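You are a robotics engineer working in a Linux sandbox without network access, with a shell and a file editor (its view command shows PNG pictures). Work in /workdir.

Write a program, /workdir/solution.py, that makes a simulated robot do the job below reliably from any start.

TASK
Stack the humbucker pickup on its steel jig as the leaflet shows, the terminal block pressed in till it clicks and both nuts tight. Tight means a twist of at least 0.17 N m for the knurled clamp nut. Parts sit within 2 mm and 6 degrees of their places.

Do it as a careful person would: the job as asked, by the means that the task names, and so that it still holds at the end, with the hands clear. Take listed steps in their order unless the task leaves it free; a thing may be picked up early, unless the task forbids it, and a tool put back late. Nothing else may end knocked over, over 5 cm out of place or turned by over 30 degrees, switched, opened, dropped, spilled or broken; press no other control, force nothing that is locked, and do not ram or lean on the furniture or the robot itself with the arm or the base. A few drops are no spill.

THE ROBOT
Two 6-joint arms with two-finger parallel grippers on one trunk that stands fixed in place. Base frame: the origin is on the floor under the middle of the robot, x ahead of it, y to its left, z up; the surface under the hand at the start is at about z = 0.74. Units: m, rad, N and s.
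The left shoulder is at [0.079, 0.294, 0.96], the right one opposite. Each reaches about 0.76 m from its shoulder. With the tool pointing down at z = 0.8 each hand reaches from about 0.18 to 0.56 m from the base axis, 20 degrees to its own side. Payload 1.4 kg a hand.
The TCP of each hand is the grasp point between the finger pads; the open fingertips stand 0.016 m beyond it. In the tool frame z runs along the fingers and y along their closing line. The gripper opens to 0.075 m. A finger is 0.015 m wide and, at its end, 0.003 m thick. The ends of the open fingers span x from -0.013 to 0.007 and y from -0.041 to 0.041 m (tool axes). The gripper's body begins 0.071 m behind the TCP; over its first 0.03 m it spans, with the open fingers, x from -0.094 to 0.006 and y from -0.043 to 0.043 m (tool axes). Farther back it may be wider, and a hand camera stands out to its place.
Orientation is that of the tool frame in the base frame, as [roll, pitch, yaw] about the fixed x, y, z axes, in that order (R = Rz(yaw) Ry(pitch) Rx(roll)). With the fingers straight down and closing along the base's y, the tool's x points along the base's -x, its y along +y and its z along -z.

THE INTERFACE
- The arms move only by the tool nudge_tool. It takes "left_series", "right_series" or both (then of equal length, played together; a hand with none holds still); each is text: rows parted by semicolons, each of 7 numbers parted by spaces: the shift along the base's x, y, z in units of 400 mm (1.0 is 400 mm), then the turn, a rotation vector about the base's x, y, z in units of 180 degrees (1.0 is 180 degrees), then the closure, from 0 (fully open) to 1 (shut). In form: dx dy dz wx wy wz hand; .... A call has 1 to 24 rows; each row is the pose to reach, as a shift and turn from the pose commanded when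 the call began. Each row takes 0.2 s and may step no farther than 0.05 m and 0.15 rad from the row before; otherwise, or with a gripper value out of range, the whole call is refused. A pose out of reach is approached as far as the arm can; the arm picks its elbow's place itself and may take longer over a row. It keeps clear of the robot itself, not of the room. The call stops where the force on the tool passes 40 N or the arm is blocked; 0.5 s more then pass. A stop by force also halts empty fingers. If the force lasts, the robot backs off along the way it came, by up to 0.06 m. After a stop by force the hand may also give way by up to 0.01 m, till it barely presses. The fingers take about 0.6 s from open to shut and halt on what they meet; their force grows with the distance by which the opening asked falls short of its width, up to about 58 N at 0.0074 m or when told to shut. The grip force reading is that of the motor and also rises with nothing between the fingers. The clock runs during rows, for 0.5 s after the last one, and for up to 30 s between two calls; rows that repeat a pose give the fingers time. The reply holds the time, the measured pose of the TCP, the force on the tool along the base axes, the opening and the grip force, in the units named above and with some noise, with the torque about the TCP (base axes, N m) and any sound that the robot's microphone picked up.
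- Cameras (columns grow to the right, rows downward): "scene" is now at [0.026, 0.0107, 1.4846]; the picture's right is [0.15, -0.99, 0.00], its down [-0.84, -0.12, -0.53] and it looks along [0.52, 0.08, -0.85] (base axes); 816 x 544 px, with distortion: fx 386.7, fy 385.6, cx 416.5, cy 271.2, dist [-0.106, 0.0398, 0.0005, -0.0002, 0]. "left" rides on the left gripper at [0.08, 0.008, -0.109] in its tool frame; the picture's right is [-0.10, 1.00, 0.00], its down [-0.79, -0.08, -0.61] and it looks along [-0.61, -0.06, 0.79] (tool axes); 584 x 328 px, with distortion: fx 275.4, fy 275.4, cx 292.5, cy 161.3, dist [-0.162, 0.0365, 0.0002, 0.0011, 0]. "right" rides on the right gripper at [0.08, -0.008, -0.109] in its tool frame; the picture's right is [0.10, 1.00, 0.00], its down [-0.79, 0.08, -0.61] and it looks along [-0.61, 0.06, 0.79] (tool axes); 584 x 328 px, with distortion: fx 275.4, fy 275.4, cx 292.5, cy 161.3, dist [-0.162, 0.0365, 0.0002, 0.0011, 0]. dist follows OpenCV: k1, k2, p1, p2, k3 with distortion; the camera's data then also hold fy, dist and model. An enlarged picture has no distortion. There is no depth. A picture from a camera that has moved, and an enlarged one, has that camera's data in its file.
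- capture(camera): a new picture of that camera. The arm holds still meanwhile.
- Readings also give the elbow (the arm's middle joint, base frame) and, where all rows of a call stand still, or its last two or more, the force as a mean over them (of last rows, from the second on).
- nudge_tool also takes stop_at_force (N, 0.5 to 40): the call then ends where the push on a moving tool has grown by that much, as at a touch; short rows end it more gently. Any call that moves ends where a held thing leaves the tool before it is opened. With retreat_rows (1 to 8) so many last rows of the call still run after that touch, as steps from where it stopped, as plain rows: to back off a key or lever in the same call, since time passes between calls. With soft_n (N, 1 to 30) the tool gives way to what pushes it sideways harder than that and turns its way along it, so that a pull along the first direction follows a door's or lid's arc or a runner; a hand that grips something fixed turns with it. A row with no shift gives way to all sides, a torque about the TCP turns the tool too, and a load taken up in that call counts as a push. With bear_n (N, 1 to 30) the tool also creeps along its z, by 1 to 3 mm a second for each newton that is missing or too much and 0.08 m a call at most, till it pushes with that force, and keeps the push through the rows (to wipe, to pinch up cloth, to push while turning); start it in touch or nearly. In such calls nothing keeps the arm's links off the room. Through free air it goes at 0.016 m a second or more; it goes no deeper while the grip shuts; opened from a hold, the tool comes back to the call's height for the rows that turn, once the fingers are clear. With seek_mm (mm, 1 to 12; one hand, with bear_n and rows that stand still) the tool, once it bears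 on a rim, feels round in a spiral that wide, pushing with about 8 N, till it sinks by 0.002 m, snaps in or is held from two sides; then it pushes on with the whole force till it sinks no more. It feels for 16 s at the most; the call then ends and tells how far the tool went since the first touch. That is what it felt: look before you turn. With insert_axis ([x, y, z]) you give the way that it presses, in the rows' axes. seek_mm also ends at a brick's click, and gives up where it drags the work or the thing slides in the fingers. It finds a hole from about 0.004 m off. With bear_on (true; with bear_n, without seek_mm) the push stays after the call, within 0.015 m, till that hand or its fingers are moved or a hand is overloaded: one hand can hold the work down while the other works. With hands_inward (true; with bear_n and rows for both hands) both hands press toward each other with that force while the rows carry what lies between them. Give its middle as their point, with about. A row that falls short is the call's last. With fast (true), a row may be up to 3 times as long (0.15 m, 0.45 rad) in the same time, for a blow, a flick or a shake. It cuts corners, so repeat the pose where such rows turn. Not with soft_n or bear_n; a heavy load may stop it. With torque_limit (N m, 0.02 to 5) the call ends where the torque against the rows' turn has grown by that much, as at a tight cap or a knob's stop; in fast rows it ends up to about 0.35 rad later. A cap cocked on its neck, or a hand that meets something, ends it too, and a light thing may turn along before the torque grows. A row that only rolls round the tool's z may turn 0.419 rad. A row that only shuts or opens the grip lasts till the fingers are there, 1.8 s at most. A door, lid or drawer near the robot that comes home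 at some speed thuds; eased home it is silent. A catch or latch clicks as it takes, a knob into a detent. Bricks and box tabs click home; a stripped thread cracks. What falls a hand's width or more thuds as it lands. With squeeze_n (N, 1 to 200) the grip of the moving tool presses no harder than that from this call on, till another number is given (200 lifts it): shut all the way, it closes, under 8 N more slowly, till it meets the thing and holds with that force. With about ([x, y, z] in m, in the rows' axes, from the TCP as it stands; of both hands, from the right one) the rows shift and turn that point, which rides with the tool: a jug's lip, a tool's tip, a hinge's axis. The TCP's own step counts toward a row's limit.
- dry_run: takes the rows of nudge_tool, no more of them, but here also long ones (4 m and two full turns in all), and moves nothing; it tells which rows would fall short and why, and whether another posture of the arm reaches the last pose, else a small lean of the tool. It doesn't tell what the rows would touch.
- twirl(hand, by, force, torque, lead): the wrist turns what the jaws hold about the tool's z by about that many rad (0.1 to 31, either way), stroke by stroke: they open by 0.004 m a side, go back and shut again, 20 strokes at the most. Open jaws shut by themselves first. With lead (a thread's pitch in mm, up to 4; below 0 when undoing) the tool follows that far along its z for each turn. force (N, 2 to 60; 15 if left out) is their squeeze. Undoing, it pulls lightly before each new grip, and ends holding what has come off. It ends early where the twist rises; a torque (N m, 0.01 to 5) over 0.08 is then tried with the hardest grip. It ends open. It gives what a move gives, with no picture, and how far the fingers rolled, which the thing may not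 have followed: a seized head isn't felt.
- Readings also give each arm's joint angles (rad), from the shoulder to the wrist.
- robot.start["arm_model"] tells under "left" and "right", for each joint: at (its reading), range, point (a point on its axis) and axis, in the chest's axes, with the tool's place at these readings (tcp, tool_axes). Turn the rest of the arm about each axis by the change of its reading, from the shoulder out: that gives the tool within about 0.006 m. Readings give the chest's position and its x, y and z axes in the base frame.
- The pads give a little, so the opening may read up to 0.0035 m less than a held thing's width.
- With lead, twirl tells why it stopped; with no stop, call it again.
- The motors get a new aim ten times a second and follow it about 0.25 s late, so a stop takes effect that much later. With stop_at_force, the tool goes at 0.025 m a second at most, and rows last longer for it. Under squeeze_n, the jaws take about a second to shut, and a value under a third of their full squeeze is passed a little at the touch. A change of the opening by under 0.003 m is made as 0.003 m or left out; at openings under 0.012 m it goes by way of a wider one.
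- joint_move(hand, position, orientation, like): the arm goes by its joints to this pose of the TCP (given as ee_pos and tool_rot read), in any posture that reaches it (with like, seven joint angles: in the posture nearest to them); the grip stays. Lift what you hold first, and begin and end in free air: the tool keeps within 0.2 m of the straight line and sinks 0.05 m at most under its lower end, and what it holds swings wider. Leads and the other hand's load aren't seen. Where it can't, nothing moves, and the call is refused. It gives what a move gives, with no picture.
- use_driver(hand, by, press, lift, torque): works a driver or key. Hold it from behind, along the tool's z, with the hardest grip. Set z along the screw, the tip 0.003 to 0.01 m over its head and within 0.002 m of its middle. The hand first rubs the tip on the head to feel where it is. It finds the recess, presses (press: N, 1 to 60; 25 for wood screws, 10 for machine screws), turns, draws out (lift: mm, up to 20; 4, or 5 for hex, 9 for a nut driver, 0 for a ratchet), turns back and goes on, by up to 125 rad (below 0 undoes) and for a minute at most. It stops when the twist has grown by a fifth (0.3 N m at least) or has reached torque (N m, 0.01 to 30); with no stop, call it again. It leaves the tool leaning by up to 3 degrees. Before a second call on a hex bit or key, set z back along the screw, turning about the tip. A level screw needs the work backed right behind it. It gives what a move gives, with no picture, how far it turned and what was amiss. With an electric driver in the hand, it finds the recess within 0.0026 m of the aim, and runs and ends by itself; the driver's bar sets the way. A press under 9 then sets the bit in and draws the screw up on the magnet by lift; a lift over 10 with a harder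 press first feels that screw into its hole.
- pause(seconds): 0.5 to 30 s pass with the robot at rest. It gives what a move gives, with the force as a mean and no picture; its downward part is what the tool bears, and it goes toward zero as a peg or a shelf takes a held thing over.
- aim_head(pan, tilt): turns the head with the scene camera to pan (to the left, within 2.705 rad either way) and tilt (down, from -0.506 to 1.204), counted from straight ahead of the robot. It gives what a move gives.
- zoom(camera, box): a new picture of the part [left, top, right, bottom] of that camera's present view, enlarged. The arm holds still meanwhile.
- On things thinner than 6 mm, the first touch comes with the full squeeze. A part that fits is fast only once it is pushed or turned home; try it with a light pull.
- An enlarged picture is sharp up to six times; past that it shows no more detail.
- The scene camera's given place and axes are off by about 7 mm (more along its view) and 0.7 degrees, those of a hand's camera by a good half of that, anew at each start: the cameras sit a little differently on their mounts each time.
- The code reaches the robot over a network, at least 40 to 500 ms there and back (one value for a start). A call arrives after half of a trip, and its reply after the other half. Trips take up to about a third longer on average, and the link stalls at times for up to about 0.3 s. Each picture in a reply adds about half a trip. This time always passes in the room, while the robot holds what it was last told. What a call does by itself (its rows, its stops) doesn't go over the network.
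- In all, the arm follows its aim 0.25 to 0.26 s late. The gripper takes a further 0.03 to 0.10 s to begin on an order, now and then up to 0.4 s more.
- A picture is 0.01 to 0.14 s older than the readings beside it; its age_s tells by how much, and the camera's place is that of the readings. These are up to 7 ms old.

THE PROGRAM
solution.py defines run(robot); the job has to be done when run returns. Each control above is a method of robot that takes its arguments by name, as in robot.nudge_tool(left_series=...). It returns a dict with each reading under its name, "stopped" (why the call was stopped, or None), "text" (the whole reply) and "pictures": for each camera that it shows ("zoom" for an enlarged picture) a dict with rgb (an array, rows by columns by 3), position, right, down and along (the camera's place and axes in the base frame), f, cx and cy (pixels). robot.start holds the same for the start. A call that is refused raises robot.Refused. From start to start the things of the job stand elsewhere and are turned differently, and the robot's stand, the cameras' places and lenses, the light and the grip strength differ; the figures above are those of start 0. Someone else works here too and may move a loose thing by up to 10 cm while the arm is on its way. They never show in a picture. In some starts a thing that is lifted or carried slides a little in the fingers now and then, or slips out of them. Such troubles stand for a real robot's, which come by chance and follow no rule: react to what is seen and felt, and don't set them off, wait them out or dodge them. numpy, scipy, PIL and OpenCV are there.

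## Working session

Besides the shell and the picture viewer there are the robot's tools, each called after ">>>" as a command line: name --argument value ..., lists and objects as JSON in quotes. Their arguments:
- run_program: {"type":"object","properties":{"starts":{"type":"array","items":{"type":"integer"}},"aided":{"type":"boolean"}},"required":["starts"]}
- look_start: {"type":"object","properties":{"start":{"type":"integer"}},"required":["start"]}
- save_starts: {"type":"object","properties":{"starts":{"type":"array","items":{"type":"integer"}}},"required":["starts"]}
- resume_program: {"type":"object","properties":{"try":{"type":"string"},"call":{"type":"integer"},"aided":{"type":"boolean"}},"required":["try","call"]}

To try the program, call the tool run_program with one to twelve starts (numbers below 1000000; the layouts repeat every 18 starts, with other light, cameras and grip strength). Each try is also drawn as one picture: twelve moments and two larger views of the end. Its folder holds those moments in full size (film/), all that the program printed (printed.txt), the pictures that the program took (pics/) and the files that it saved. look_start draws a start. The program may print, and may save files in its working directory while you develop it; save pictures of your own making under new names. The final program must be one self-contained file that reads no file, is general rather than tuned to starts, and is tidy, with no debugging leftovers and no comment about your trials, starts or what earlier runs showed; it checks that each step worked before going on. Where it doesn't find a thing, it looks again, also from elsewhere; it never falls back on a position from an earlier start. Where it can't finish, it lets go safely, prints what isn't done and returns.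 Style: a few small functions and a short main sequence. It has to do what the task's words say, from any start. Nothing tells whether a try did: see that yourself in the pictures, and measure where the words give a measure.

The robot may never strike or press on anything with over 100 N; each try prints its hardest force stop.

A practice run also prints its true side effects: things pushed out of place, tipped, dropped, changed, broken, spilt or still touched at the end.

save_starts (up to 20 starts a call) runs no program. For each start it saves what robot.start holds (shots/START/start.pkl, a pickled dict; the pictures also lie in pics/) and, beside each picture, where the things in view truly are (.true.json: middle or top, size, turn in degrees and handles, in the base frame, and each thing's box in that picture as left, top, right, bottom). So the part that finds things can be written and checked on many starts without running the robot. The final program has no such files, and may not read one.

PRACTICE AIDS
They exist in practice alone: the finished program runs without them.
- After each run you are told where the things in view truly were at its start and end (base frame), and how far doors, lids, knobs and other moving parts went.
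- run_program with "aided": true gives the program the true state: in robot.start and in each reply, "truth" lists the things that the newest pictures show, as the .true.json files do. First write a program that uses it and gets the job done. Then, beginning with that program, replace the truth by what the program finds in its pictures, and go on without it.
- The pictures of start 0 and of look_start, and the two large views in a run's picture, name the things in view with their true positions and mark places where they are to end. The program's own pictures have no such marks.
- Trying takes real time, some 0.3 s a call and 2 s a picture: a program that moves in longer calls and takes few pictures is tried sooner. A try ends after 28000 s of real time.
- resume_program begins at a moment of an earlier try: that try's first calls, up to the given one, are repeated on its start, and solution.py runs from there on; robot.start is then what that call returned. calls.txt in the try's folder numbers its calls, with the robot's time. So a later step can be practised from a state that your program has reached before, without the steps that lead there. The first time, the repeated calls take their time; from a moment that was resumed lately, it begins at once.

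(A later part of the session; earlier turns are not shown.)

```bash
cd /workdir/dev; cat p5_plan.py p6_find.py
```

```text
# ---------------------------------------------------------------- choosing grips

PAD = 10 * Z                        # the point between the pads that goes to a part's grip point
ROOMS = np.array([1, 3, 6, 10, 16])  # by how much the height maps are widened
RELAY = 5                           # the cost of putting a part by and taking it anew
HALF_TURN = [np.eye(4), pose(turn=np.pi * Z)]
ROUND = [pose(turn=a * DEG * Z) for a in range(0, 360, 10)]


def both_ways_up(turns, height):
    return turns + [T @ about(height / 2 * Z, np.pi * X) for T in turns]


def grips(width, axis, points, step=5):
    """Tool poses all round a closing axis, in the part's frame, each with its width and its cost."""
    across = np.cross(axis, [1, 1, 1]) * [abs(axis[1]), abs(axis[2]), abs(axis[0])]
    across = unit(across)
    return [(pose(point, a * DEG * axis) @ frame((0, 0, 0), np.cross(way * axis, across), way * axis, across) @ pose(-PAD),
             width, cost) for *point, cost in points for way in TWO for a in np.arange(0, 360, step)]


class Handling:
    """For a kind: its grips, the turns that leave it the same, the ways it may be put by, how much higher it may be taken,
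    how far it may drop into its place, and how high over that place it meets what guides it."""

    def __init__(self, grips, equal, rests, rise, drop, rim):
        self.grips, self.widths, self.costs = (np.array(column) for column in zip(*grips))
        self.equal, self.rests, self.rise, self.drop, self.rim = np.array(equal), turned(rests, 45), rise, drop, rim


def turned(ways, step):
    return [pose(turn=yaw * DEG * Z) @ pose(turn=np.array(lie) * DEG) for lie, span in ways for yaw in range(0, span, step)]


ALONG = (-30, -15, 0, 15, 30)
HANDLING = {
    "plate": Handling(grips(58, Y, [(x, 0, 3.5, 0) for x in (-25, 25)]), HALF_TURN[:1], [(FLAT, 360)], 1.5, 8, 37.5),
    "block": Handling(grips(16.6, X, [(0, 0, 10, 0)]) + grips(10, Y, [(0, 0, 10, 0.5)]), HALF_TURN, [(SIDE, 360)], 6, 1, 4.5),
    "coil": Handling(grips(24, Y, [(x, 0, 16, abs(x) / 15) for x in ALONG]) + grips(16, Z, [(0, 6, 8, 0)]),
                     both_ways_up(HALF_TURN, 16), [(FLAT, 180)], 2, 10.7, 13.5),
    "pole": Handling(grips(9.4, Y, [(0, 0, 17, 0)]), both_ways_up(ROUND, 23), [(FLAT, 1), (SIDE, 180)], 6, 10, 16),
    "cover": Handling(grips(58, Y, [(x, 0, 12, abs(x) / 15) for x in ALONG]), HALF_TURN, [(FLAT, 180)], 4, 5, 35.5),
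    "sleeve": Handling(grips(14, Y, [(0, 0, 14, 0)]), both_ways_up(ROUND, 20), [(FLAT, 1), (SIDE, 180)], 4, 10, 33),
    "nut": Handling(grips(24.8, Y, [(0, 0, 9, 0)], 2.5), ROUND, [(FLAT, 1)], 3, 0, 13),
}


def hand_points():
    """Points on the outside of the hand: place, side, whether the finger's opening moves it, and the room it needs."""
    rows = []
    for z in (17, 12, 7, 0, -10, -22, -36, -52):
        far, thick = -5 - 0.88 * (16 - z), np.interp(z, [-66, -10, 16], [28, 7.2, 2.8])
        rows += [(x, side * y, z, side, opens, (z < 0) + (z < -30)) for side in TWO for x in (far, far / 2 + 3, 6)
                 for y, opens in ((0, 0), (0, 1), (thick, 1))]
    rows += [(x, y, -71, 0, 0, 3) for x in np.linspace(-94, 6, 5) for y in np.linspace(-45, 45, 4)]
    rows += [(x, y, z, 0, 0, 2) for x, z in ((72, -99), (92, -108), (104, -126), (20, -166)) for y in (-22, 0, 22)]
    rows += [(-100, y, z, 0, 0, 3) for y in (-45, 0, 45) for z in (-100, -166)]
    return np.array(rows, float)


class Ground:
    """Height maps of the table with these bodies on it, in steps of 1 mm."""
    corner, hand = np.array([100, -600]), hand_points()

    def __init__(self, bodies):
        heights = np.full((1400, 800), TABLE, np.float32)
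        for body in bodies:
            for corners, planes in zip(body.shape.solids, body.shape.planes):
                corners, planes = (apply(body.T, corners)[:, :2] - self.corner).round().astype(np.int32), planes @ inv(body.T)
                x, y = cv2.findNonZero(cv2.fillConvexPoly(np.zeros(heights.shape, np.uint8), cv2.convexHull(corners.clip(0, [799, 1399])), 1))[:, 0].T
                roofs = planes[planes[:, 2] > 0.5]
                tops = -(np.column_stack([x, y]) + self.corner) @ (roofs[:, :2] / roofs[:, 2:3]).T - roofs[:, 3] / roofs[:, 2]
                heights[y, x] = np.maximum(heights[y, x], tops.min(1))
            for corners, _ in body.shape.rims if body.kind == "tray" else ():
                cv2.fillConvexPoly(heights, (apply(body.T, corners)[:, :2] - self.corner).round().astype(np.int32), MAT)
        self.maps = np.stack([cv2.dilate(heights, cv2.getStructuringElement(cv2.MORPH_ELLIPSE, (2 * r + 1,) * 2)) for r in ROOMS])

    def height(self, points, room=0):
        x, y = np.moveaxis((points[..., :2] - self.corner + 0.5).astype(int), -1, 0)
        return self.maps[room, y.clip(0, 1399), x.clip(0, 799)]

    def rise(self, T, width, gap, more=0):
        """How far the hand at these poses has to rise to be clear, its fingers a gap away from the part."""
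        side, opens, room = self.hand[:, 3], self.hand[:, 4], self.hand[:, 5].astype(int)
        out = side * (np.asarray(width)[..., None] / 2 + opens * gap)
        points = self.hand[:, :3] @ T[..., :3, :3].swapaxes(-1, -2) + T[..., None, :3, 3] + out[..., None] * T[..., None, :3, 1]
        return (self.height(points, room + more) + ROOMS[room] - points[..., 2]).max(-1)


def tool_costs(arm, ground, T, width, may_rise):
    """How awkward it is for an arm to come down to each of these tool poses; infinite where it can't."""
    cost = np.full(T.shape[:-2], np.inf)
    ok = T[..., 2, 2] < -0.4
    margin = np.minimum(arm.margin(T[ok]), arm.margin(pose(30 * Z) @ T[ok]))
    ok[ok], margin = margin > 0.04, margin[margin > 0.04]
    T, width = T[ok], np.broadcast_to(width, ok.shape)[ok]
    rise = ground.rise(T, width, 3).clip(0)
    cramped = (ground.rise(T, width, 6, 1) - rise).clip(0, 12)
    tilt = np.hypot(np.arctan2(-T[:, 2, 0], -T[:, 2, 2]) - 5 * DEG, 2 * np.arcsin(T[:, 2, 1]))
    cost[ok] = np.where(rise <= may_rise, (tilt / 0.45) ** 2 + 0.15 / margin + 0.2 * rise + 0.2 * cramped, np.inf)
    return cost


def grip_costs(arms, ground, kind, T, may_rise, skew=0):
    """For each arm and grip, the cost of holding a part at pose T, and the tool's pose. A skewed grip turns the part as it shuts."""
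    handling = HANDLING[kind]
    tools = (T @ handling.equal)[:, None] @ handling.grips
    pads = (tools @ pose(PAD))[..., :3, 3]
    tools = pose(turn=skew * Z) @ tools
    tools[..., :3, 3] += pads - apply(pose(turn=skew * Z), pads)
    widths = skewed(handling.widths, skew)
    costs = np.array([tool_costs(arm, ground, tools, widths, may_rise) for arm in arms]) + np.where(widths < OPEN - 5, 0, np.inf)
    return costs.min(1) + handling.costs / 2, tools[costs.argmin(1), np.arange(len(widths))]


def skewed(width, skew):
    return width / np.cos(skew) + 20 * np.tan(abs(skew))


def rests(board, ground, kind, turns, most=4):
    """Clear poses on the table in front of the board, a few for each turn."""
    spots = [apply(board.T, (along, -out, TABLE - MAT)) for along in range(-330, 331, 55) for out in (175, 215)]
    spots.sort(key=lambda spot: abs(spot[1] - board.T[1, 3] / 2))
    poses = []
    for body in (Body(kind, turn) for turn in turns):
        points = apply(body.T, body.shape.points[::4]) - body.middle
        clear = [spot for spot in spots if ground.height(spot + points, -1).max() < TABLE + 1]
        poses += [pose(spot - [*body.middle[:2], body.corners[:, 2].min()]) @ body.T for spot in clear[:2 * most:2] + clear[3:2 * most:4]]
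    return poses


def on_its_side(part):
    return part.kind == "coil" and abs(part.T[2, 2]) < 0.6


def plan(arms, world, part, goal):
    """The first move on the cheapest way of a part to its goal: arm, tool pose, grip, skew, and where it goes (None: the goal)."""
    ground, handling = Ground(without(world, part)), HANDLING[part.kind]
    take = grip_costs(arms, ground, part.kind, part.T, handling.rise)
    give = grip_costs(arms, ground, part.kind, goal, handling.drop)[0]
    busy = np.array([[0.7 * arm.parked] for arm in arms])
    moves = [(take[0] + give + busy, take[1], 0, None)]
    if moves[0][0].min() > 2 * RELAY:
        poses = rests(world[0], ground, part.kind, turned([(SIDE, 180)], 45) if on_its_side(part) else handling.rests)
        holds = np.array([grip_costs(arms, ground, part.kind, T, 1)[0] for T in poses]).reshape(len(poses), *give.shape)
        onward = np.zeros(len(poses)) if on_its_side(part) else (holds + give).min((1, 2), initial=np.inf)
        onward = np.minimum(onward, [((hold + holds).min((1, 2)) + onward).min() + RELAY for hold in holds])
        for skew in np.array([0, -20, 20, -35, 35, -50, 50]) * DEG:
            costs, tools = grip_costs(arms, ground, part.kind, part.T, handling.rise, skew)
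            moves += [(costs + hold + rest + RELAY + 14 * abs(skew), tools, skew, T) for hold, rest, T in zip(holds, onward, poses)]
    costs, tools, skew, rest = min(moves, key=lambda move: move[0].min())
    if np.isinf(costs.min()):
        raise Trouble("there is no way to take it to its place")
    arm, grip = np.unravel_index(costs.argmin(), costs.shape)
    plan.cost = costs.min()   #D
    return arms[arm], tools[arm, grip], grip, skew, rest


# ---------------------------------------------------------------- finding the things

FIXED = {"tray": (212.8, -76.9, 0), "holder": (-120.1, 75.6, 0), "riser": (-220, -83, 0)}     # on the board, in its axes
MAT_COLOUR = np.array([0.415, 0.61, 0.535])
GRAIN, WAYS = 0.45, 8                # mm a pixel of the view from above, and how many directions of edges are told apart

# For each kind: its colours, and how it may lie, each way with the range of turns that look different.
LOOKS = {
    "jig": (["grey"], [(FLAT, 180)]),
    "plate": (["red"], [(FLAT, 360)]),
    "cover": (["teal"], [(FLAT, 180)]),
    "coil": (["grey", "copper", "glare"], [(FLAT, 180), (SIDE, 180), ((20, 0, 0), 360), ((42, 0, 0), 360), ((0, 10, 0), 360)]),
    "block": (["yellow"], [(SIDE, 360), (END, 360), (FLAT, 180), ((180, 0, 0), 180)]),
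    "nut": (["dark"], [(FLAT, 1)]),
    "sleeve": (["grey"], [(FLAT, 1), (SIDE, 180)]),
    "pole": (["grey", "brass", "glare"], [(FLAT, 1), (SIDE, 180), ((25, 0, 0), 360)]),
}


def colours_of(rgb):
    r, g, b = np.moveaxis(cv2.blur(rgb, (3, 3)) / np.float32(215), -1, 0) + 0.03
    grey = (r > 0.8 * g) & (r < 1.17 * g) & (b > 0.78 * g) & (b < 1.35 * g)
    return {"grey": grey, "dark": grey & (g < 0.55), "glare": (r > 1.05) & (g > 0.9), "red": (r > 1.55 * g) & (b > 0.7 * g),
            "teal": (g > 1.9 * r) & (b > 0.95 * g), "yellow": (b < 0.55 * g) & (r < 1.35 * g) & (r > 0.95 * g),
            "copper": (r > 1.3 * g) & (b < 0.7 * g), "brass": (b < 0.55 * g) & (r > 0.8 * g)}


def green(rgb):
    r, g, b = np.moveaxis(cv2.GaussianBlur(rgb, (0, 0), 1.5).astype(np.float32), -1, 0)
    return (g > 1.2 * r) & (g < 1.9 * r) & (g > 1.07 * b) & (g < 1.7 * b) & (g > 30)


def square(width):
    return np.ones((width, width), np.uint8)


def largest(mask, opening):
    """The hull of the largest patch of a mask, without what is thinner than the opening."""
    solid = np.zeros(mask.shape, np.uint8)
    cv2.drawContours(solid, cv2.findContours(mask.astype(np.uint8), cv2.RETR_EXTERNAL, cv2.CHAIN_APPROX_SIMPLE)[0], -1, 1, -1)
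    patches = cv2.findContours(cv2.morphologyEx(solid, cv2.MORPH_OPEN, square(opening)), cv2.RETR_EXTERNAL, cv2.CHAIN_APPROX_SIMPLE)[0]
    return cv2.convexHull(max(patches, key=cv2.contourArea))[:, 0] if patches else []


def way_of(normals):
    return (np.arctan2(normals[:, 1], normals[:, 0]) * WAYS / np.pi).round().astype(int) % WAYS


def leans(body):
    return abs(body.T[2, :3]).max() < np.cos(1.5 * DEG)


class Overview(View):
    """Pictures from one eye, joined into one that looks straight down, with the edges that nothing explains yet."""

    def __init__(self, views, middle, size=(540, 900)):
        eye, shape = views[0].eye, (np.array(size) / GRAIN).astype(int)
        self.T, self.f = frame(eye, -Y, -X, -Z), (eye[2] - MAT) / GRAIN
        self.centre = shape[::-1] / 2 + (middle - eye)[1::-1] / GRAIN
        corners = np.float32([[0, 0], [0, 1], [1, 0], [1, 1]] * shape[::-1])
        total, weights = np.zeros((*shape, 3), np.float32), np.full((*shape, 1), 1e-6, np.float32)
        for view in views:
            warp = cv2.getPerspectiveTransform(view.project(self.on_level(corners, MAT)).astype(np.float32), corners)
            inside = np.minimum(*np.meshgrid(*(np.minimum(np.arange(n), np.arange(n)[::-1]) for n in view.size)))
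            rgb, weight = (cv2.warpPerspective(image.astype(np.float32), warp, tuple(shape[::-1])) for image in (view.rgb, inside))
            both = (weight > 2) & (weights[..., 0] > 2)
            gain = np.median((total / weights)[both] / (rgb[both] + 1e-3), axis=0) if both.any() else 1
            total += gain * rgb * weight[..., None]
            weights += weight[..., None]
        rgb = np.where(weights > 0.5, total / weights, total.sum((0, 1)) / weights.sum())
        white = np.median(rgb[green(rgb)], axis=0) / MAT_COLOUR
        super().__init__({"rgb": (215 * rgb / white).clip(0, 255).astype(np.uint8), "f": self.f,
                          "cx": self.centre[0], "cy": self.centre[1]}, self.T)
        gx, gy = self.gx[::2, ::2], self.gy[::2, ::2]
        across = [norm(gx * np.cos(a) + gy * np.sin(a)) for a in (np.arange(WAYS, dtype=np.float32) * np.pi / WAYS)]
        self.edges = np.array([self.belief((across[i] - 0.8 * across[i - WAYS // 2]).clip(0)) for i in range(WAYS)])
        self.bare = cv2.erode((weights[..., 0] > 0.5).astype(np.uint8), square(9))
        self.free = np.repeat(self.bare[None, ::2, ::2], WAYS, 0)
        self.colours = colours_of(self.rgb)

    def cover(self, body, solids=slice(None), ring=False):
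        """The pixels that some of a body's solids cover, or those in a ring round them, as an index."""
        pixels = (self.project(body.corners)[:, None] + [[-5], [5]]).reshape(-1, 2).clip(0, self.size - 1).astype(int)
        low, label = pixels.min(0), np.zeros(np.ptp(pixels, axis=0)[::-1] + 1, np.uint8)
        parts = [apply(body.T, corners) for corners in body.shape.solids]
        for i in np.argsort([-norm(part.mean(0) - self.eye) for part in parts]):
            hull = cv2.convexHull((self.project(parts[i]) - low).round().astype(np.int32))
            cv2.fillConvexPoly(label, hull, int(i in range(len(parts))[solids]))
        rows, columns = np.nonzero(cv2.dilate(label, square(7)) - label if ring else label)
        return rows + low[1], columns + low[0]

    def explain(self, body, others):
        """Takes a body's edges off the maps, and all of it where nothing could lie on it."""
        _, pixels, normals = outline(self, [body], others, 5000)
        taken = np.zeros_like(self.bare)
        taken[self.cover(body, {"board": slice(0), "tray": slice(0), "riser": slice(0), "jig": slice(1, None)}.get(body.kind, slice(None)))] = 1
        for corners, _ in body.shape.rims:
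            cv2.fillConvexPoly(taken, self.project(apply(body.T, corners)).astype(np.int32), 1)
        self.bare &= 1 - cv2.dilate(taken, square(3))
        for way, free in enumerate(self.free):
            line = np.zeros_like(free)
            line[tuple((pixels[(way_of(normals) - way + 1) % WAYS < 3] / 2).round().astype(int).T[::-1])] = 1
            free &= (1 - cv2.dilate(line, square(3))) & self.bare[::2, ::2]

    def guesses(self, kind, most):
        """Rough poses at which the free edges and the colours look most like a thing of this kind."""
        shape, (colours, ways) = SHAPES[kind], LOOKS[kind]
        slack = int(np.clip(shape.radius / 18, 1, 4))
        edges = np.array([cv2.dilate(e, square(2 * slack + 1)) for e in self.edges * self.free])
        width = int(min(np.ptp(shape.corners, axis=0)[:2]) / GRAIN / 2)
        seeds = cv2.blur(np.float32(np.any([self.colours[c][::2, ::2] for c in colours], 0) * self.bare[::2, ::2]), (width, width)) > 0.45
        seeds &= cv2.blur(edges.mean(0), (int(shape.radius / GRAIN),) * 2) > 0.05
        step = slack + (slack > 1)
        seeds = np.argwhere(seeds[::step, ::step]) * step
        tiles, found = (seeds // 80) @ [100, 1], []
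        for here in (seeds[tiles == tile] for tile in np.unique(tiles)):
            origin = 2 * here.mean(0)[::-1]
            for lie, yaw in ((lie, yaw) for lie, span in ways for yaw in np.arange(0, span * DEG, min(0.27, 2 * slack / shape.radius))):
                turn = pose(turn=yaw * Z) @ pose(turn=np.array(lie) * DEG)
                _, pixels, normals = outline(self, [self.placed(kind, turn, origin)], most=60)
                at = (here[:, None] + ((pixels - origin)[:, ::-1] / 2).round().astype(int)).clip(0, np.array(edges.shape[1:]) - 1)
                score = edges[way_of(normals), at[..., 0], at[..., 1]].sum(1) / max(len(pixels), 20)
                while score.max() > 0.35:
                    found.append((score.max(), lie, turn, here[score.argmax()]))
                    score *= norm(here - found[-1][-1]) > 0.6 * shape.radius
        chosen = []
        for _, lie, turn, at in sorted(found, key=lambda guess: -guess[0]):
            same = [norm(at - there) < 0.6 * shape.radius for other, _, there in chosen if other == lie]
            if len(same) < most and sum(same) < (1 if len(ways) < 4 else 2):
                chosen.append((lie, turn, at))
        return [self.placed(kind, turn, 2 * at[::-1]) for _, turn, at in chosen]

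    def placed(self, kind, turn, pixel):
        """A body on the level of the mat, turned so, with the middle of its top at this pixel."""
        body = Body(kind, turn)
        return body.at(pose(self.on_level(pixel, MAT + np.ptp(body.corners[:, 2])) - body.top) @ turn)

    def score(self, body, others):
        """How well the picture bears a body out, from 0 to 1."""
        _, pixels, normals = outline(self, [body], others)
        shown = body
        if body.kind == "pole":     # its sides mirror what it stands on
            shown = Body("top", np.eye(4), Shape([body.corners[body.corners[:, 2] > body.top[2] - 4]], step=99))
        cover = self.cover(shown)
        if len(pixels) < 30 or not len(cover[0]):
            return 0
        columns, rows = (pixels / 2).round().astype(int).T
        edges = np.minimum(support(self, pixels, normals, 0.022), 0.7 + self.free[way_of(normals), rows, columns]).mean()
        inside, outside = (np.any([self.colours[colour][at] for colour in LOOKS[body.kind][0]], axis=0).mean()
                           for at in (cover, self.cover(body, ring=True)))
        return edges * min(1, inside / 0.75) * max(0.6, 1 - outside) * min(1, 0.3 + self.bare[cover].mean()) - 0.06 * leans(body)

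    def colour(self, body):
        if body.kind == "pole":
            return "brass" if self.colours["brass"][self.cover(body)].mean() > 0.2 else "steel"
        if body.kind == "coil":
            red, _, blue = np.median(self.rgb[self.cover(body, slice(2))], axis=0)
            body.val = (red - blue) / 100   #D
            return "cream" if red - blue > 12 and red > 70 or red > 170 else "black"
        return ""


def settle(body, eye, ground):
    """Slides a body along its line of sight till it rests on the ground."""
    ray = (eye - body.middle) / (eye - body.middle)[2]
    low = body.T[2, 3] if body.kind == "jig" else body.corners[:, 2].min()
    level = MAT if body.kind == "jig" or not leans(body) and ground.height(body.middle + (MAT - low) * ray) > MAT - 0.5 else TABLE
    lifts = level - low + np.arange(0, 0.1 if body.kind == "jig" else 40, 0.25)
    points = apply(body.T, body.shape.points[::3])
    tried = points + unit(body.middle - points) * [2.5, 2.5, 0] + lifts[:, None, None] * ray
    return body.at(pose(lifts[np.argmax((ground.height(tried) - tried[..., 2]).max(1) < 0.7)] * ray) @ body.T)


def refine(view, body, others, ground, shift=3.0):
    """The body as it meets the view while resting on the ground: level and, where the ground is uneven, leaning."""
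    body, fits = settle(body, view.eye, ground), []
    uneven = np.ptp(ground.height(np.vstack([body.corners, body.middle]), 1)) > 3
    for lean in [1e-3] * (not leans(body)) + [0.2] * int(uneven):
        for search in (0, body.shape.radius / 5, 0)[:2 + (lean > 0.1)]:
            motion, _ = fit([view], [body], others, pose(body.middle), [shift, shift, 0.05, lean, lean, 0.15], search * (lean > 0.1), (7, 4, 3))
            body = settle(body.at(motion @ body.T), view.eye, ground)
        fits.append(body)
    return fits


def near(bodies, body, reach=40):
    return [other for other in without(bodies, body)
            if other.shape.distance(apply(inv(other.T), body.middle)) < body.shape.radius + reach]


def without(world, *bodies):
    return [body for body in world if body not in bodies]


def find_board(view):
    """The board with what is built on it; the view's pose is set right by it."""
    patch = largest(green(view.rgb), 5)
    if not len(patch):
        return []
    corners = view.on_level(cv2.boxPoints(cv2.minAreaRect(patch)), MAT)
    along = unit(max(corners[1] - corners[0], corners[2] - corners[1], key=norm))
    along *= -np.sign(along[1])
    T = frame(corners.mean(0), along, np.cross(Z, along), Z)
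    bodies = [Body("board", T)] + [Body(kind, T @ pose(at)) for kind, at in FIXED.items()]
    mat = cv2.fillConvexPoly(np.zeros_like(view.rgb), patch, (255, 255, 255))
    mask = View({"rgb": mat, "f": view.f, "cx": view.centre[0], "cy": view.centre[1]}, view.T)
    given, spread = view.T, [8, 8, 8, 0.015, 0.015, 0.015]
    view.T = inv(fit([mask], [Body("mat", T)], [], T, spread, 0, (20, 10, 5, 3))[0]) @ view.T
    motion, share = fit([view], bodies[:3], [], T, spread, 0, (4, 3, 3))
    found = inv(motion) @ view.T
    back = offset(found, given)
    back = pose(back[:3] * [1, 1, 0]) @ about(found[:3, 3], back[5] * Z)
    view.T = back @ found
    return [body.at(back @ body.T) for body in bodies if share > 0.3]


def find_leaflet(view, board):
    """A wall where the leaflet stands, behind the board."""
    mask = (view.colours["grey"] & ~view.colours["dark"]).astype(np.uint8)
    mask[view.cover(board)] = mask[int(view.project(board.middle)[1]):] = 0
    mask = cv2.morphologyEx(mask, cv2.MORPH_CLOSE, square(7))
    mask[:12] = cv2.morphologyEx(mask[:12].max(0, keepdims=True), cv2.MORPH_CLOSE, np.ones((1, 300), np.uint8))
    patch = largest(mask, 95)
    if not len(patch):
        return []
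    foot = view.on_level(patch, TABLE)
    return [Body("leaflet", np.eye(4), Shape([np.vstack([foot, foot + [25, 0, 120]])], step=20))]


def find(view, world, kind, count):
    """Adds to the world the things of a kind that the view shows best, as many as are asked for at most."""
    ground, found = Ground(world), []
    bodies = [body for guess in view.guesses(kind, 2 + 2 * count) for body in refine(view, guess, near(world, guess), ground)]
    scores = [1.0] * len(bodies)
    while bodies and len(found) < count:
        scores = [view.score(body, near(world, body)) if not found or near([found[-1]], body, 5) or body is found[-1] else score
                  for body, score in zip(bodies, scores)]
        best = bodies[np.argmax(scores)]
        best.score = max(scores); best.second = sorted([s for s, b in zip(scores, bodies) if norm(b.middle - best.middle) > 6] + [0])[-1]
        if max(scores) < 0.22:
            break
        best.colour = view.colour(best)
        view.explain(best, near(world, best))
        world.append(best)
        found.append(best)
    return found
```

```bash
cd /workdir/dev; for f in p7_hand.py x4.py dbg.py build.py lib.py util.py show.py t_plan.py t_find.py; do echo "### $f"; cat $f; done
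```

```text
### p7_hand.py


# ---------------------------------------------------------------- handling

def around(point, reach):
    return point + reach * np.array([[i, j, 0] for i in TWO for j in TWO])


def refit(view, body, others, shift=2.0, turn=0.05, search=3):
    """Slides a body over its support till it meets the picture; returns how well it does."""
    motion, share = fit([view], [body], others, pose(body.middle), [shift, shift, 0.05, 0.001, 0.001, turn], search)
    body.T = motion @ body.T
    return share


def pick(arm, world, part, T, grip):
    """Takes the part, whose pose is T up to its symmetry."""
    G, width, _ = grip
    others, G_on_part = without(world, part), inv(part.T) @ T @ G
    ground = Ground(others)
    rise = ground.rise(T @ G, width, 3).clip(0)
    gap = max(gap for gap in (3, 5, 7) if gap == 3 or ground.rise(T @ G, width, gap) <= rise + 0.5)
    arm.asked = min(OPEN, width + 2 * gap)
    top = apply(part.T, part.shape.corners)[:, 2].max()
    hover = pose(max(top + 18 - (T @ G @ pose(PAD))[2, 3], ground.rise(T @ G, width, gap, 1) + 8) * Z) @ T @ G
    arm.travel(hover)
    for attempt in range(4):
        view = arm.look(around(part.middle, part.shape.radius + 45), others, attempt > 0)
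        share = refit(view, part, others + arm.own())
        shot(view, world + arm.own(), "pick")
        goal = pose(rise * Z) @ part.T @ G_on_part
        miss = offset(goal, arm.tool)
        0 and print(" pick", CALLS[0], round(view.share, 2), round(share, 2), "err", f6(arm.error), "miss", f6(miss))
        if attempt and norm(miss[:2]) < 2 and abs(miss[2]) < 1.5:
            break
        arm.go(goal, glide(arm.aim, arm.aim_for(pose((arm.tool[2, 3] - goal[2, 3]) * Z) @ goal)) if attempt == 0 else (), 8)
    held = inv(arm.tool) @ part.T @ G_on_part @ inv(G)
    centre = apply(held @ G, PAD)
    held = about(centre, np.cross((held @ G)[:3, 1], Y)) @ held
    arm.held = part.at(pose(-centre[1] * Y) @ held)
    arm.grip(0)
    print(" closed", round(arm.opening, 1), arm.reply[arm.side + "_grasp_force"], "moved", f6(offset(goal, arm.tool)))


def check_hold(arm, view, others):
    """Measures how the part sits between the fingers."""
    held = arm.own()[-1]
    across = arm.tool[:3, 1]
    level = unit(np.cross(across, Z))
    pivot = frame(apply(arm.tool, PAD), level, across, np.cross(level, across))
    motion, share = fit([view], [held], arm.own()[:2] + others, pivot, [0.7, 0.3, 0.7, 0.005, 0.03, 0.005], 2)
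    arm.held.T = inv(arm.tool) @ motion @ held.T
    return share, offset(pivot, motion @ pivot)
### x4.py

def world0(): return [Body(k,np.array(T)) for k,T in %W0%]
def tool_at(p,az,t): return pose(p,az*DEG*Z)@pose(turn=(180-t)*DEG*Y)
def plan(arms,W,part,goal):
    g=Ground(without(W,part)); H=HANDLING[part.kind]
    c1,P1=grip_costs(arms,g,part.kind,part.T,H[2]); c2,P2=grip_costs(arms,g,part.kind,goal,H[3])
    c=c1+c2+np.array([x[2] for x in H[0]]); a,i=np.unravel_index(c.argmin(),c.shape); return arms[a],H[0][i],P1[a,i],P2[a,i]
def run(robot):
    robot=Tap(robot); W=world0()
    try:
        a=Arm(robot,'left'); a.calibrate()
        a.travel(tool_at([470,170,850],-10,10)); v=a.look(around(np.array([470,170,751]),130),W)
        jig=[b for b in W if b.kind=='jig'][0]; part=[b for b in W if b.kind=='sleeve'][1]
        _,grip,T1,T2=plan([a],W,part,jig.T@pose([-66,0,48.7]))
        pick(a,W,part,T1,grip); W=without(W,part); top=T2
        a.travel(pose(7*Z)@top@inv(a.held.T))
        def align(first=False):
            for k in range(3):
                v=a.look(around(top[:3,3]-20*Z,75),W,not first or k>0); sh,d=check_hold(a,v,W); shot(v,W+a.own(),'align')
                goal=pose(7*Z)@top@inv(a.held.T); miss=(a.tool@a.held.T)[:3,3]-top[:3,3]
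                if 0: print(' align',CALLS[0],round(v.share,2),round(sh,2),f6(d),'err',f6(a.error),'miss',f1(miss))
                if norm(miss[:2])<1.5: break
                a.go(goal)
            return miss
        align(True)
        depth=lambda:(a.tool@a.held.T)[:3,3]-top[:3,3]
        def see(tag):
            r=depth(); e,h=a.error,a.held.T
            v=a.look(around(top[:3,3]-20*Z,75),W,False); sh,d=check_hold(a,v,W); shot(v,W+a.own(),tag)
            z=a.camera.zoom(a.tool@a.mount,around(top[:3,3],18)); shot(z,W+a.own(),tag+'z')
            print(tag,CALLS[0],'read',f1(r),'seen',f1(depth()),'derr',f6(a.error-e),'dhold',f6(d),'F',f1(a.reply['left_contact_force'])); a.error,a.held.T=e,h
        see('hover'); T=top@inv(a.held.T)
        rad=unit((top[:3,3]-a.base)*[1,1,0]); tan=np.cross(Z,rad)
        for k in range(4):
            a.go(pose(7*Z)@T); aim=a.pressing(pose(-1.5*rad)@T,10)
            a.play([a.pressing(pose(z*Z-1.5*rad)@T,d) for z,d in zip(np.linspace(5,0,4),np.linspace(1,4.5,4))]+[pose([3*f*np.cos(2.7*i),3*f*np.sin(2.7*i),0])@aim for i,f in enumerate((1,1,1,1,.7,.5,0))])
            see('try')
            if depth()[2]<-3: break
        a.go(pose(-12*Z-1.5*rad)@T); see('in')
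        for name,d in (('out',8*rad),('back',-8*rad),('left',8*tan),('right',-8*tan)):
            a.go(pose(-12*Z-1.5*rad+d)@T); see(name); a.sag[:]=0
        a.go(pose(7*Z-1.5*rad)@T); see('hover')
    finally: save()
### dbg.py


# ---------------------------------------------------------------- development only
import pickle, os, base64, zlib, time
np.set_printoptions(suppress=True, precision=1, linewidth=220)
LOG, CALLS = [], [0]
def f1(v): return "[" + " ".join(f"{x:.1f}" for x in v) + "]"
def f6(v): return f1(v[:3]) + f1(np.asarray(v[3:]) / DEG)
class Tap:
    def __init__(self, robot): self.robot, self.start, self.Refused = robot, robot.start, robot.Refused
    def __getattr__(self, name):
        def call(**k):
            r = getattr(self.robot, name)(**k); CALLS[0] += 1
            LOG.append((name, k, {**r, "pictures": {c: {a: b for a, b in p.items() if a != "rgb"} for c, p in r.get("pictures", {}).items()}}))
            if r.get("stopped") or "sound" in r.get("text", "").lower() or "heard" in r.get("text", "").lower():
                print("  !", CALLS[0], r.get("stopped"), [l for l in r["text"].split("\n") if not l.startswith(("left_", "right_", "chest", "head", "t:"))])
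            return r
        return call
SEEN = []
def shot(view, bodies, label=""):
    SEEN.append((CALLS[0], label, view.T.copy(), [(b.kind, b.T.copy(), [k for k, v in FINGERS.items() if v is b.shape]) for b in bodies]))
def save():
    pickle.dump((LOG, SEEN), open("log.pkl", "wb"))
### build.py
import sys,pickle,numpy as np
parts=sys.argv[1:]
src=''.join(open(f'/workdir/dev/{p}.py').read() for p in parts)
if '%W0%' in src: src=src.replace('%W0%',repr([(k,np.round(T,4).tolist()) for k,T in pickle.load(open('/workdir/dev/w0b.pkl','rb'))]))
compile(src,'s','exec'); open('/workdir/solution.py','w').write(src); print(len(src.split('\n')),'lines')
### lib.py
import glob as _g
from util import *
for _f in sorted(_g.glob('/workdir/dev/p[0-9]_*.py')): exec(compile(open(_f).read(),_f,'exec'))
np.set_printoptions(suppress=True,precision=1,linewidth=220)
def f1(v): return "[" + " ".join(f"{x:.1f}" for x in v) + "]"
def f6(v): return f1(v[:3]) + f1(np.asarray(v[3:]) / DEG)
def draw(v,bodies,others=(),k=1,im=None):
    im=cv2.resize(v.rgb,None,fx=k,fy=k,interpolation=cv2.INTER_CUBIC) if im is None else im
    if not bodies: return im
    P,uv,n=outline(v,bodies,others,most=2500); s=support(v,uv,n)
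    for (u,w),q in zip(uv,s): cv2.circle(im,(int(((u+.5)*k-.5)*16),int(((w+.5)*k-.5)*16)),6,(0,255,0) if q>.3 else (255,0,255),-1,cv2.LINE_AA,4)
    return im
def calib(vs,B):
    S=[b for b in B if b.kind in('jig','plate','cover')]; piv=pose([500,S[0].T[1,3],760])
    for srch,sp in((25,[15,15,5,.01,.01,.01]),(3,[15,15,15,.02,.02,.02]),(0,[15,15,15,.02,.02,.02])):
        M,sh=fit(vs,S,[],piv,sp,srch)
        for v in vs: v.T=inv(M)@v.T
    return sh
def rundir(r): return sorted(_g.glob(f'/workdir/runs/{r}*'))[0]
def picture(d,n,LOG):
    files=sorted([f for f in _g.glob(f'{d}/pics/*.png') if not f.split('/')[-1].startswith('000')],key=lambda f:int(f.split('/')[-1].split('_')[0]))
    k=sum(1 for l in LOG[:n] if l[0] in('zoom','capture')); return load(files[k-1])
def bodies_of(rows): return [Body(k,T,FINGERS[s[0]] if s else None) for k,T,s in rows]
### util.py
import json,glob,pickle,numpy as np,cv2
from PIL import Image
def load(path):
    p=json.load(open(path[:-4]+'.json')); p={k:(np.array(v) if isinstance(v,list) else v) for k,v in p.items()}
    p['rgb']=np.array(Image.open(path).convert('RGB')); return p
def survey(s):
    d=[g for g in glob.glob(f'/workdir/runs/00[4-6]_start{s}')][0]
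    return d,[load(f) for f in sorted(glob.glob(d+'/pics/*zoom.png'))]
def truth(s):
    d,_=survey(s); T={}
    for l in pickle.load(open(d+'/truth.pkl','rb')):
        for t in l or []: T[(t['name'],tuple(t['centre']))]=t
    return list(T.values())
def proj(p,X):
    c=(np.asarray(X,float)-p['position'])@np.array([p['right'],p['down'],p['along']]).T
    return c[...,:2]/c[...,2:]*p['f']+[p['cx'],p['cy']]
def ortho(ps,x0,x1,y0,y1,z,res):
    xs=np.arange(x1,x0,-res); ys=np.arange(y1,y0,-res)
    X=np.stack([*np.meshgrid(xs,ys,indexing='ij'),np.full((len(xs),len(ys)),z)],-1)
    out=np.zeros(X.shape,np.uint8); best=np.zeros(X.shape[:2])
    for p in ps:
        uv=proj(p,X).astype(np.float32); h,w=p['rgb'].shape[:2]
        m=np.minimum(np.minimum(uv[...,0],w-1-uv[...,0]),np.minimum(uv[...,1],h-1-uv[...,1]))
        im=cv2.remap(p['rgb'],uv[...,0],uv[...,1],cv2.INTER_LINEAR); k=m>best; out[k]=im[k]; best[k]=m[k]
    return out
def sheet(ims,cols,path):
    h=max(i.shape[0] for i in ims); w=max(i.shape[1] for i in ims); rows=-(-len(ims)//cols)
    W=np.zeros((h*rows,w*cols,3),np.uint8)
    for n,i in enumerate(ims): W[n//cols*h:n//cols*h+i.shape[0],n%cols*w:n%cols*w+i.shape[1]]=i
    Image.fromarray(W).save(path)
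### show.py
# show.py RUN [calls...|label:xx] : overlays of the recorded looks
from lib import *
import sys,os; os.system("rm -f /tmp/a.png")
d=rundir(sys.argv[1]); LOG,SEEN=pickle.load(open(d+'/log.pkl','rb'))
args=sys.argv[2:]; raw='raw' in args; args=[a for a in args if a!='raw']; k=1
if args and args[0][0]=='x': k=float(args[0][1:]); args=args[1:]
def want(n,label):
    for a in args:
        if '-' in a and a[0].isdigit():
            lo,hi=map(int,a.split('-'))
            if lo<=n<=hi: return True
        elif a==str(n) or (not a.isdigit() and a in label): return True
    return not args
last={n:(n,l,T,r) for n,l,T,r in SEEN}; ims=[]
for n,label,T,rows in last.values():
    if not want(n,label): continue
    p=picture(d,n,LOG); v=View(p,T); im=draw(v,[] if raw else bodies_of(rows),k=k)
    if im.shape[1]<600*k: im=np.ascontiguousarray(im[::-1,::-1])
    else: im=cv2.resize(im,None,fx=.715,fy=.715,interpolation=cv2.INTER_AREA)
    cv2.putText(im,f'{n} {label}',(4,14),0,.5,(255,255,0),1,cv2.LINE_AA); ims.append(im)
if os.path.exists('/tmp/a.png'): os.remove('/tmp/a.png')
print(len(ims)); sheet(ims[:12],min(len(ims),3 if k==1 else 2 if k<2 else 1),'/tmp/a.png')
### t_plan.py
from lib import *
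import sys,time
class A:
    parked=False
    def __init__(s,y): s.base=np.array([60,y,960.]); s.side='L' if y>0 else 'R'
    def margin(s,T): return joints(s.base,T)[1]
def world(s):
    return [Body(k,T,Shape(c,step=20)) if k=='leaflet' else Body(k,T,colour=c) for k,T,c in pickle.load(open(f'/workdir/dev/worlds/w{s}.pkl','rb'))]
def tilt(T): return f'{np.arctan2(-T[2,0],-T[2,2])/DEG:.0f}'
def cost(arms,W,b,goal):
    try: plan(arms,W,b,goal); return plan.cost
    except Trouble: return 999
def go(s,flip=False):
    arms=[A(300),A(-300)]; W=world(s); jig=[b for b in W if b.kind=='jig'][0]; t0=time.time()
    pl=[t for t in truth(s) if t['name']=='pickup base plate'][0]['centre']; G=pose([pl[0]*1000+94,pl[1]*1000-220,751],-np.pi/2*Z)@inv(W[0].T)
    for b in W: b.T=G@b.T
    if (jig.T[0,1]<0)!=flip: jig.T=jig.T@HALF_TURN[1]
    done=[]; out=f'{s}{"f" if flip else ""}: '
    for kind,col,at in STEPS:
        goal=jig.T@pose(at); part=min([b for b in W if b.kind==kind and b.colour==col and b not in done],key=lambda b:cost(arms,W,b,goal)); txt=kind[:2]+col[:1]
        for n in range(4):
            try: arm,T,g,skew,rest=plan(arms,W,part,goal)
            except Trouble: txt+=f' FAIL{f1(part.middle)}{f1(part.T[:3,0])}'; break
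            txt+=f' {arm.side}{tilt(T)}'+(f's{skew/DEG:.0f}' if skew else '')+(f'c{plan.cost:.0f}' if n==0 else '')
            if rest is None:
                if kind=='block': txt+='>'+tilt(grip_costs(arms,Ground(without(W,part)),kind,goal,0)[1][arms.index(arm),g])
                break
            side=on_its_side(part); part.T=rest
            if side: part.T=about(part.middle,part.T[:3,0]*np.pi/2)@part.T; part.T[2,3]+=740-part.corners[:,2].min(); txt+='T'
        part.T=goal; done.append(part)
        if n or 'FAIL' in txt or plan.cost>6: out+=txt+' | '
    return out+f'{time.time()-t0:.0f}s'
if __name__=='__main__':
    from multiprocessing import Pool
    with Pool(2) as p: print(*p.starmap(go,[(int(a.rstrip('f')),'f' in a) for a in sys.argv[1:]] or [(s,False) for s in range(18)],1),sep='\n')
### t_find.py
from lib import *
import sys,time
COUNTS={'jig':1,'plate':1,'cover':1,'coil':2,'block':1,'nut':2,'sleeve':2,'pole':8}
NAMES={'jig':'potting jig','plate':'pickup base plate','cover':'pickup cover','coil':'pickup coil','nut':'knurled clamp nut','sleeve':'clamp sleeve','pole':'pole piece'}
def go(s):
    t0=time.time(); d,ps=survey(s); T=truth(s)
    pl=[t for t in T if t['name']=='pickup base plate'][0]['centre']; mid=np.array([pl[0]*1000+80,pl[1]*1000-220,751])
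    v=Overview([View(p,camera_pose(p)) for p in ps],mid); W=find_board(v); L=find_leaflet(v,W[0]); W+=L
    for b in W: v.explain(b,[])
    out=f'{s} '
    for k,n in COUNTS.items():
        t=time.time(); F=find(v,W,k,n)
        off=W[0].T[:3,3]-[pl[0]*1000+94,pl[1]*1000-220,751]; G=pose([pl[0]*1000+94,pl[1]*1000-220,751],-np.pi/2*Z)@inv(W[0].T)
        out+=f'|{k[:2]} '+' '.join(f'{b.score*100:.0f}'+(f'{b.colour[0]}{b.val*100:.0f}' if b.kind=='coil' else b.colour[:1]) for b in F)+(f' ({F[-1].second*100:.0f})' if F else '')+(' MISSING' if len(F)<n else '')+(f' {time.time()-t:.0f}s' if 't' in sys.argv else '')
    bad=[]; crops=[]
    for t in T:
        k=[k for k,n in NAMES.items() if n==t['name']]
        if k:
            e=min([apply(G,b.middle)-1000*np.array(t['centre']) for b in W if b.kind==k[0]]+[np.ones(3)*99],key=norm)
            if norm(e)>3: crops.append(v.project(apply(inv(G),1000*np.array(t['centre']))).astype(int)); bad.append(f"{k[0]}{[int(1000*c) for c in t['centre']]}t{t['tilt']}{f1(e)}")
    print(out,f'{time.time()-t0:.0f}s',*bad,sep='  ',flush=True)
    pickle.dump([(b.kind,b.T,b.shape.solids if b.kind=='leaflet' else b.colour) for b in W],open(f'/tmp/w{s}.pkl','wb'))
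    im=cv2.resize(v.rgb,None,fx=2,fy=2,interpolation=cv2.INTER_CUBIC)
    for b in W[4:]: draw(v,[b],near(W,b),2,im)
    Image.fromarray(im).save(f'/tmp/f{s}.png'); pickle.dump((v.rgb,v.f,v.centre,v.T),open(f'/tmp/v{s}.pkl','wb'))
    return [cv2.putText(np.ascontiguousarray(im[max(0,2*y-140):2*y+140,max(0,2*x-140):2*x+140]),str(s),(2,14),0,.5,(255,255,0)) for x,y in crops]
if __name__=='__main__':
    from multiprocessing import Pool
    cv2.setNumThreads(1)
    with Pool(2) as p: ims=sum(p.map(go,[int(a) for a in sys.argv[1:] if a.isdigit()] or range(18),1),[])
    if ims: sheet(ims[:21],min(7,len(ims)),'/tmp/a.png')
```

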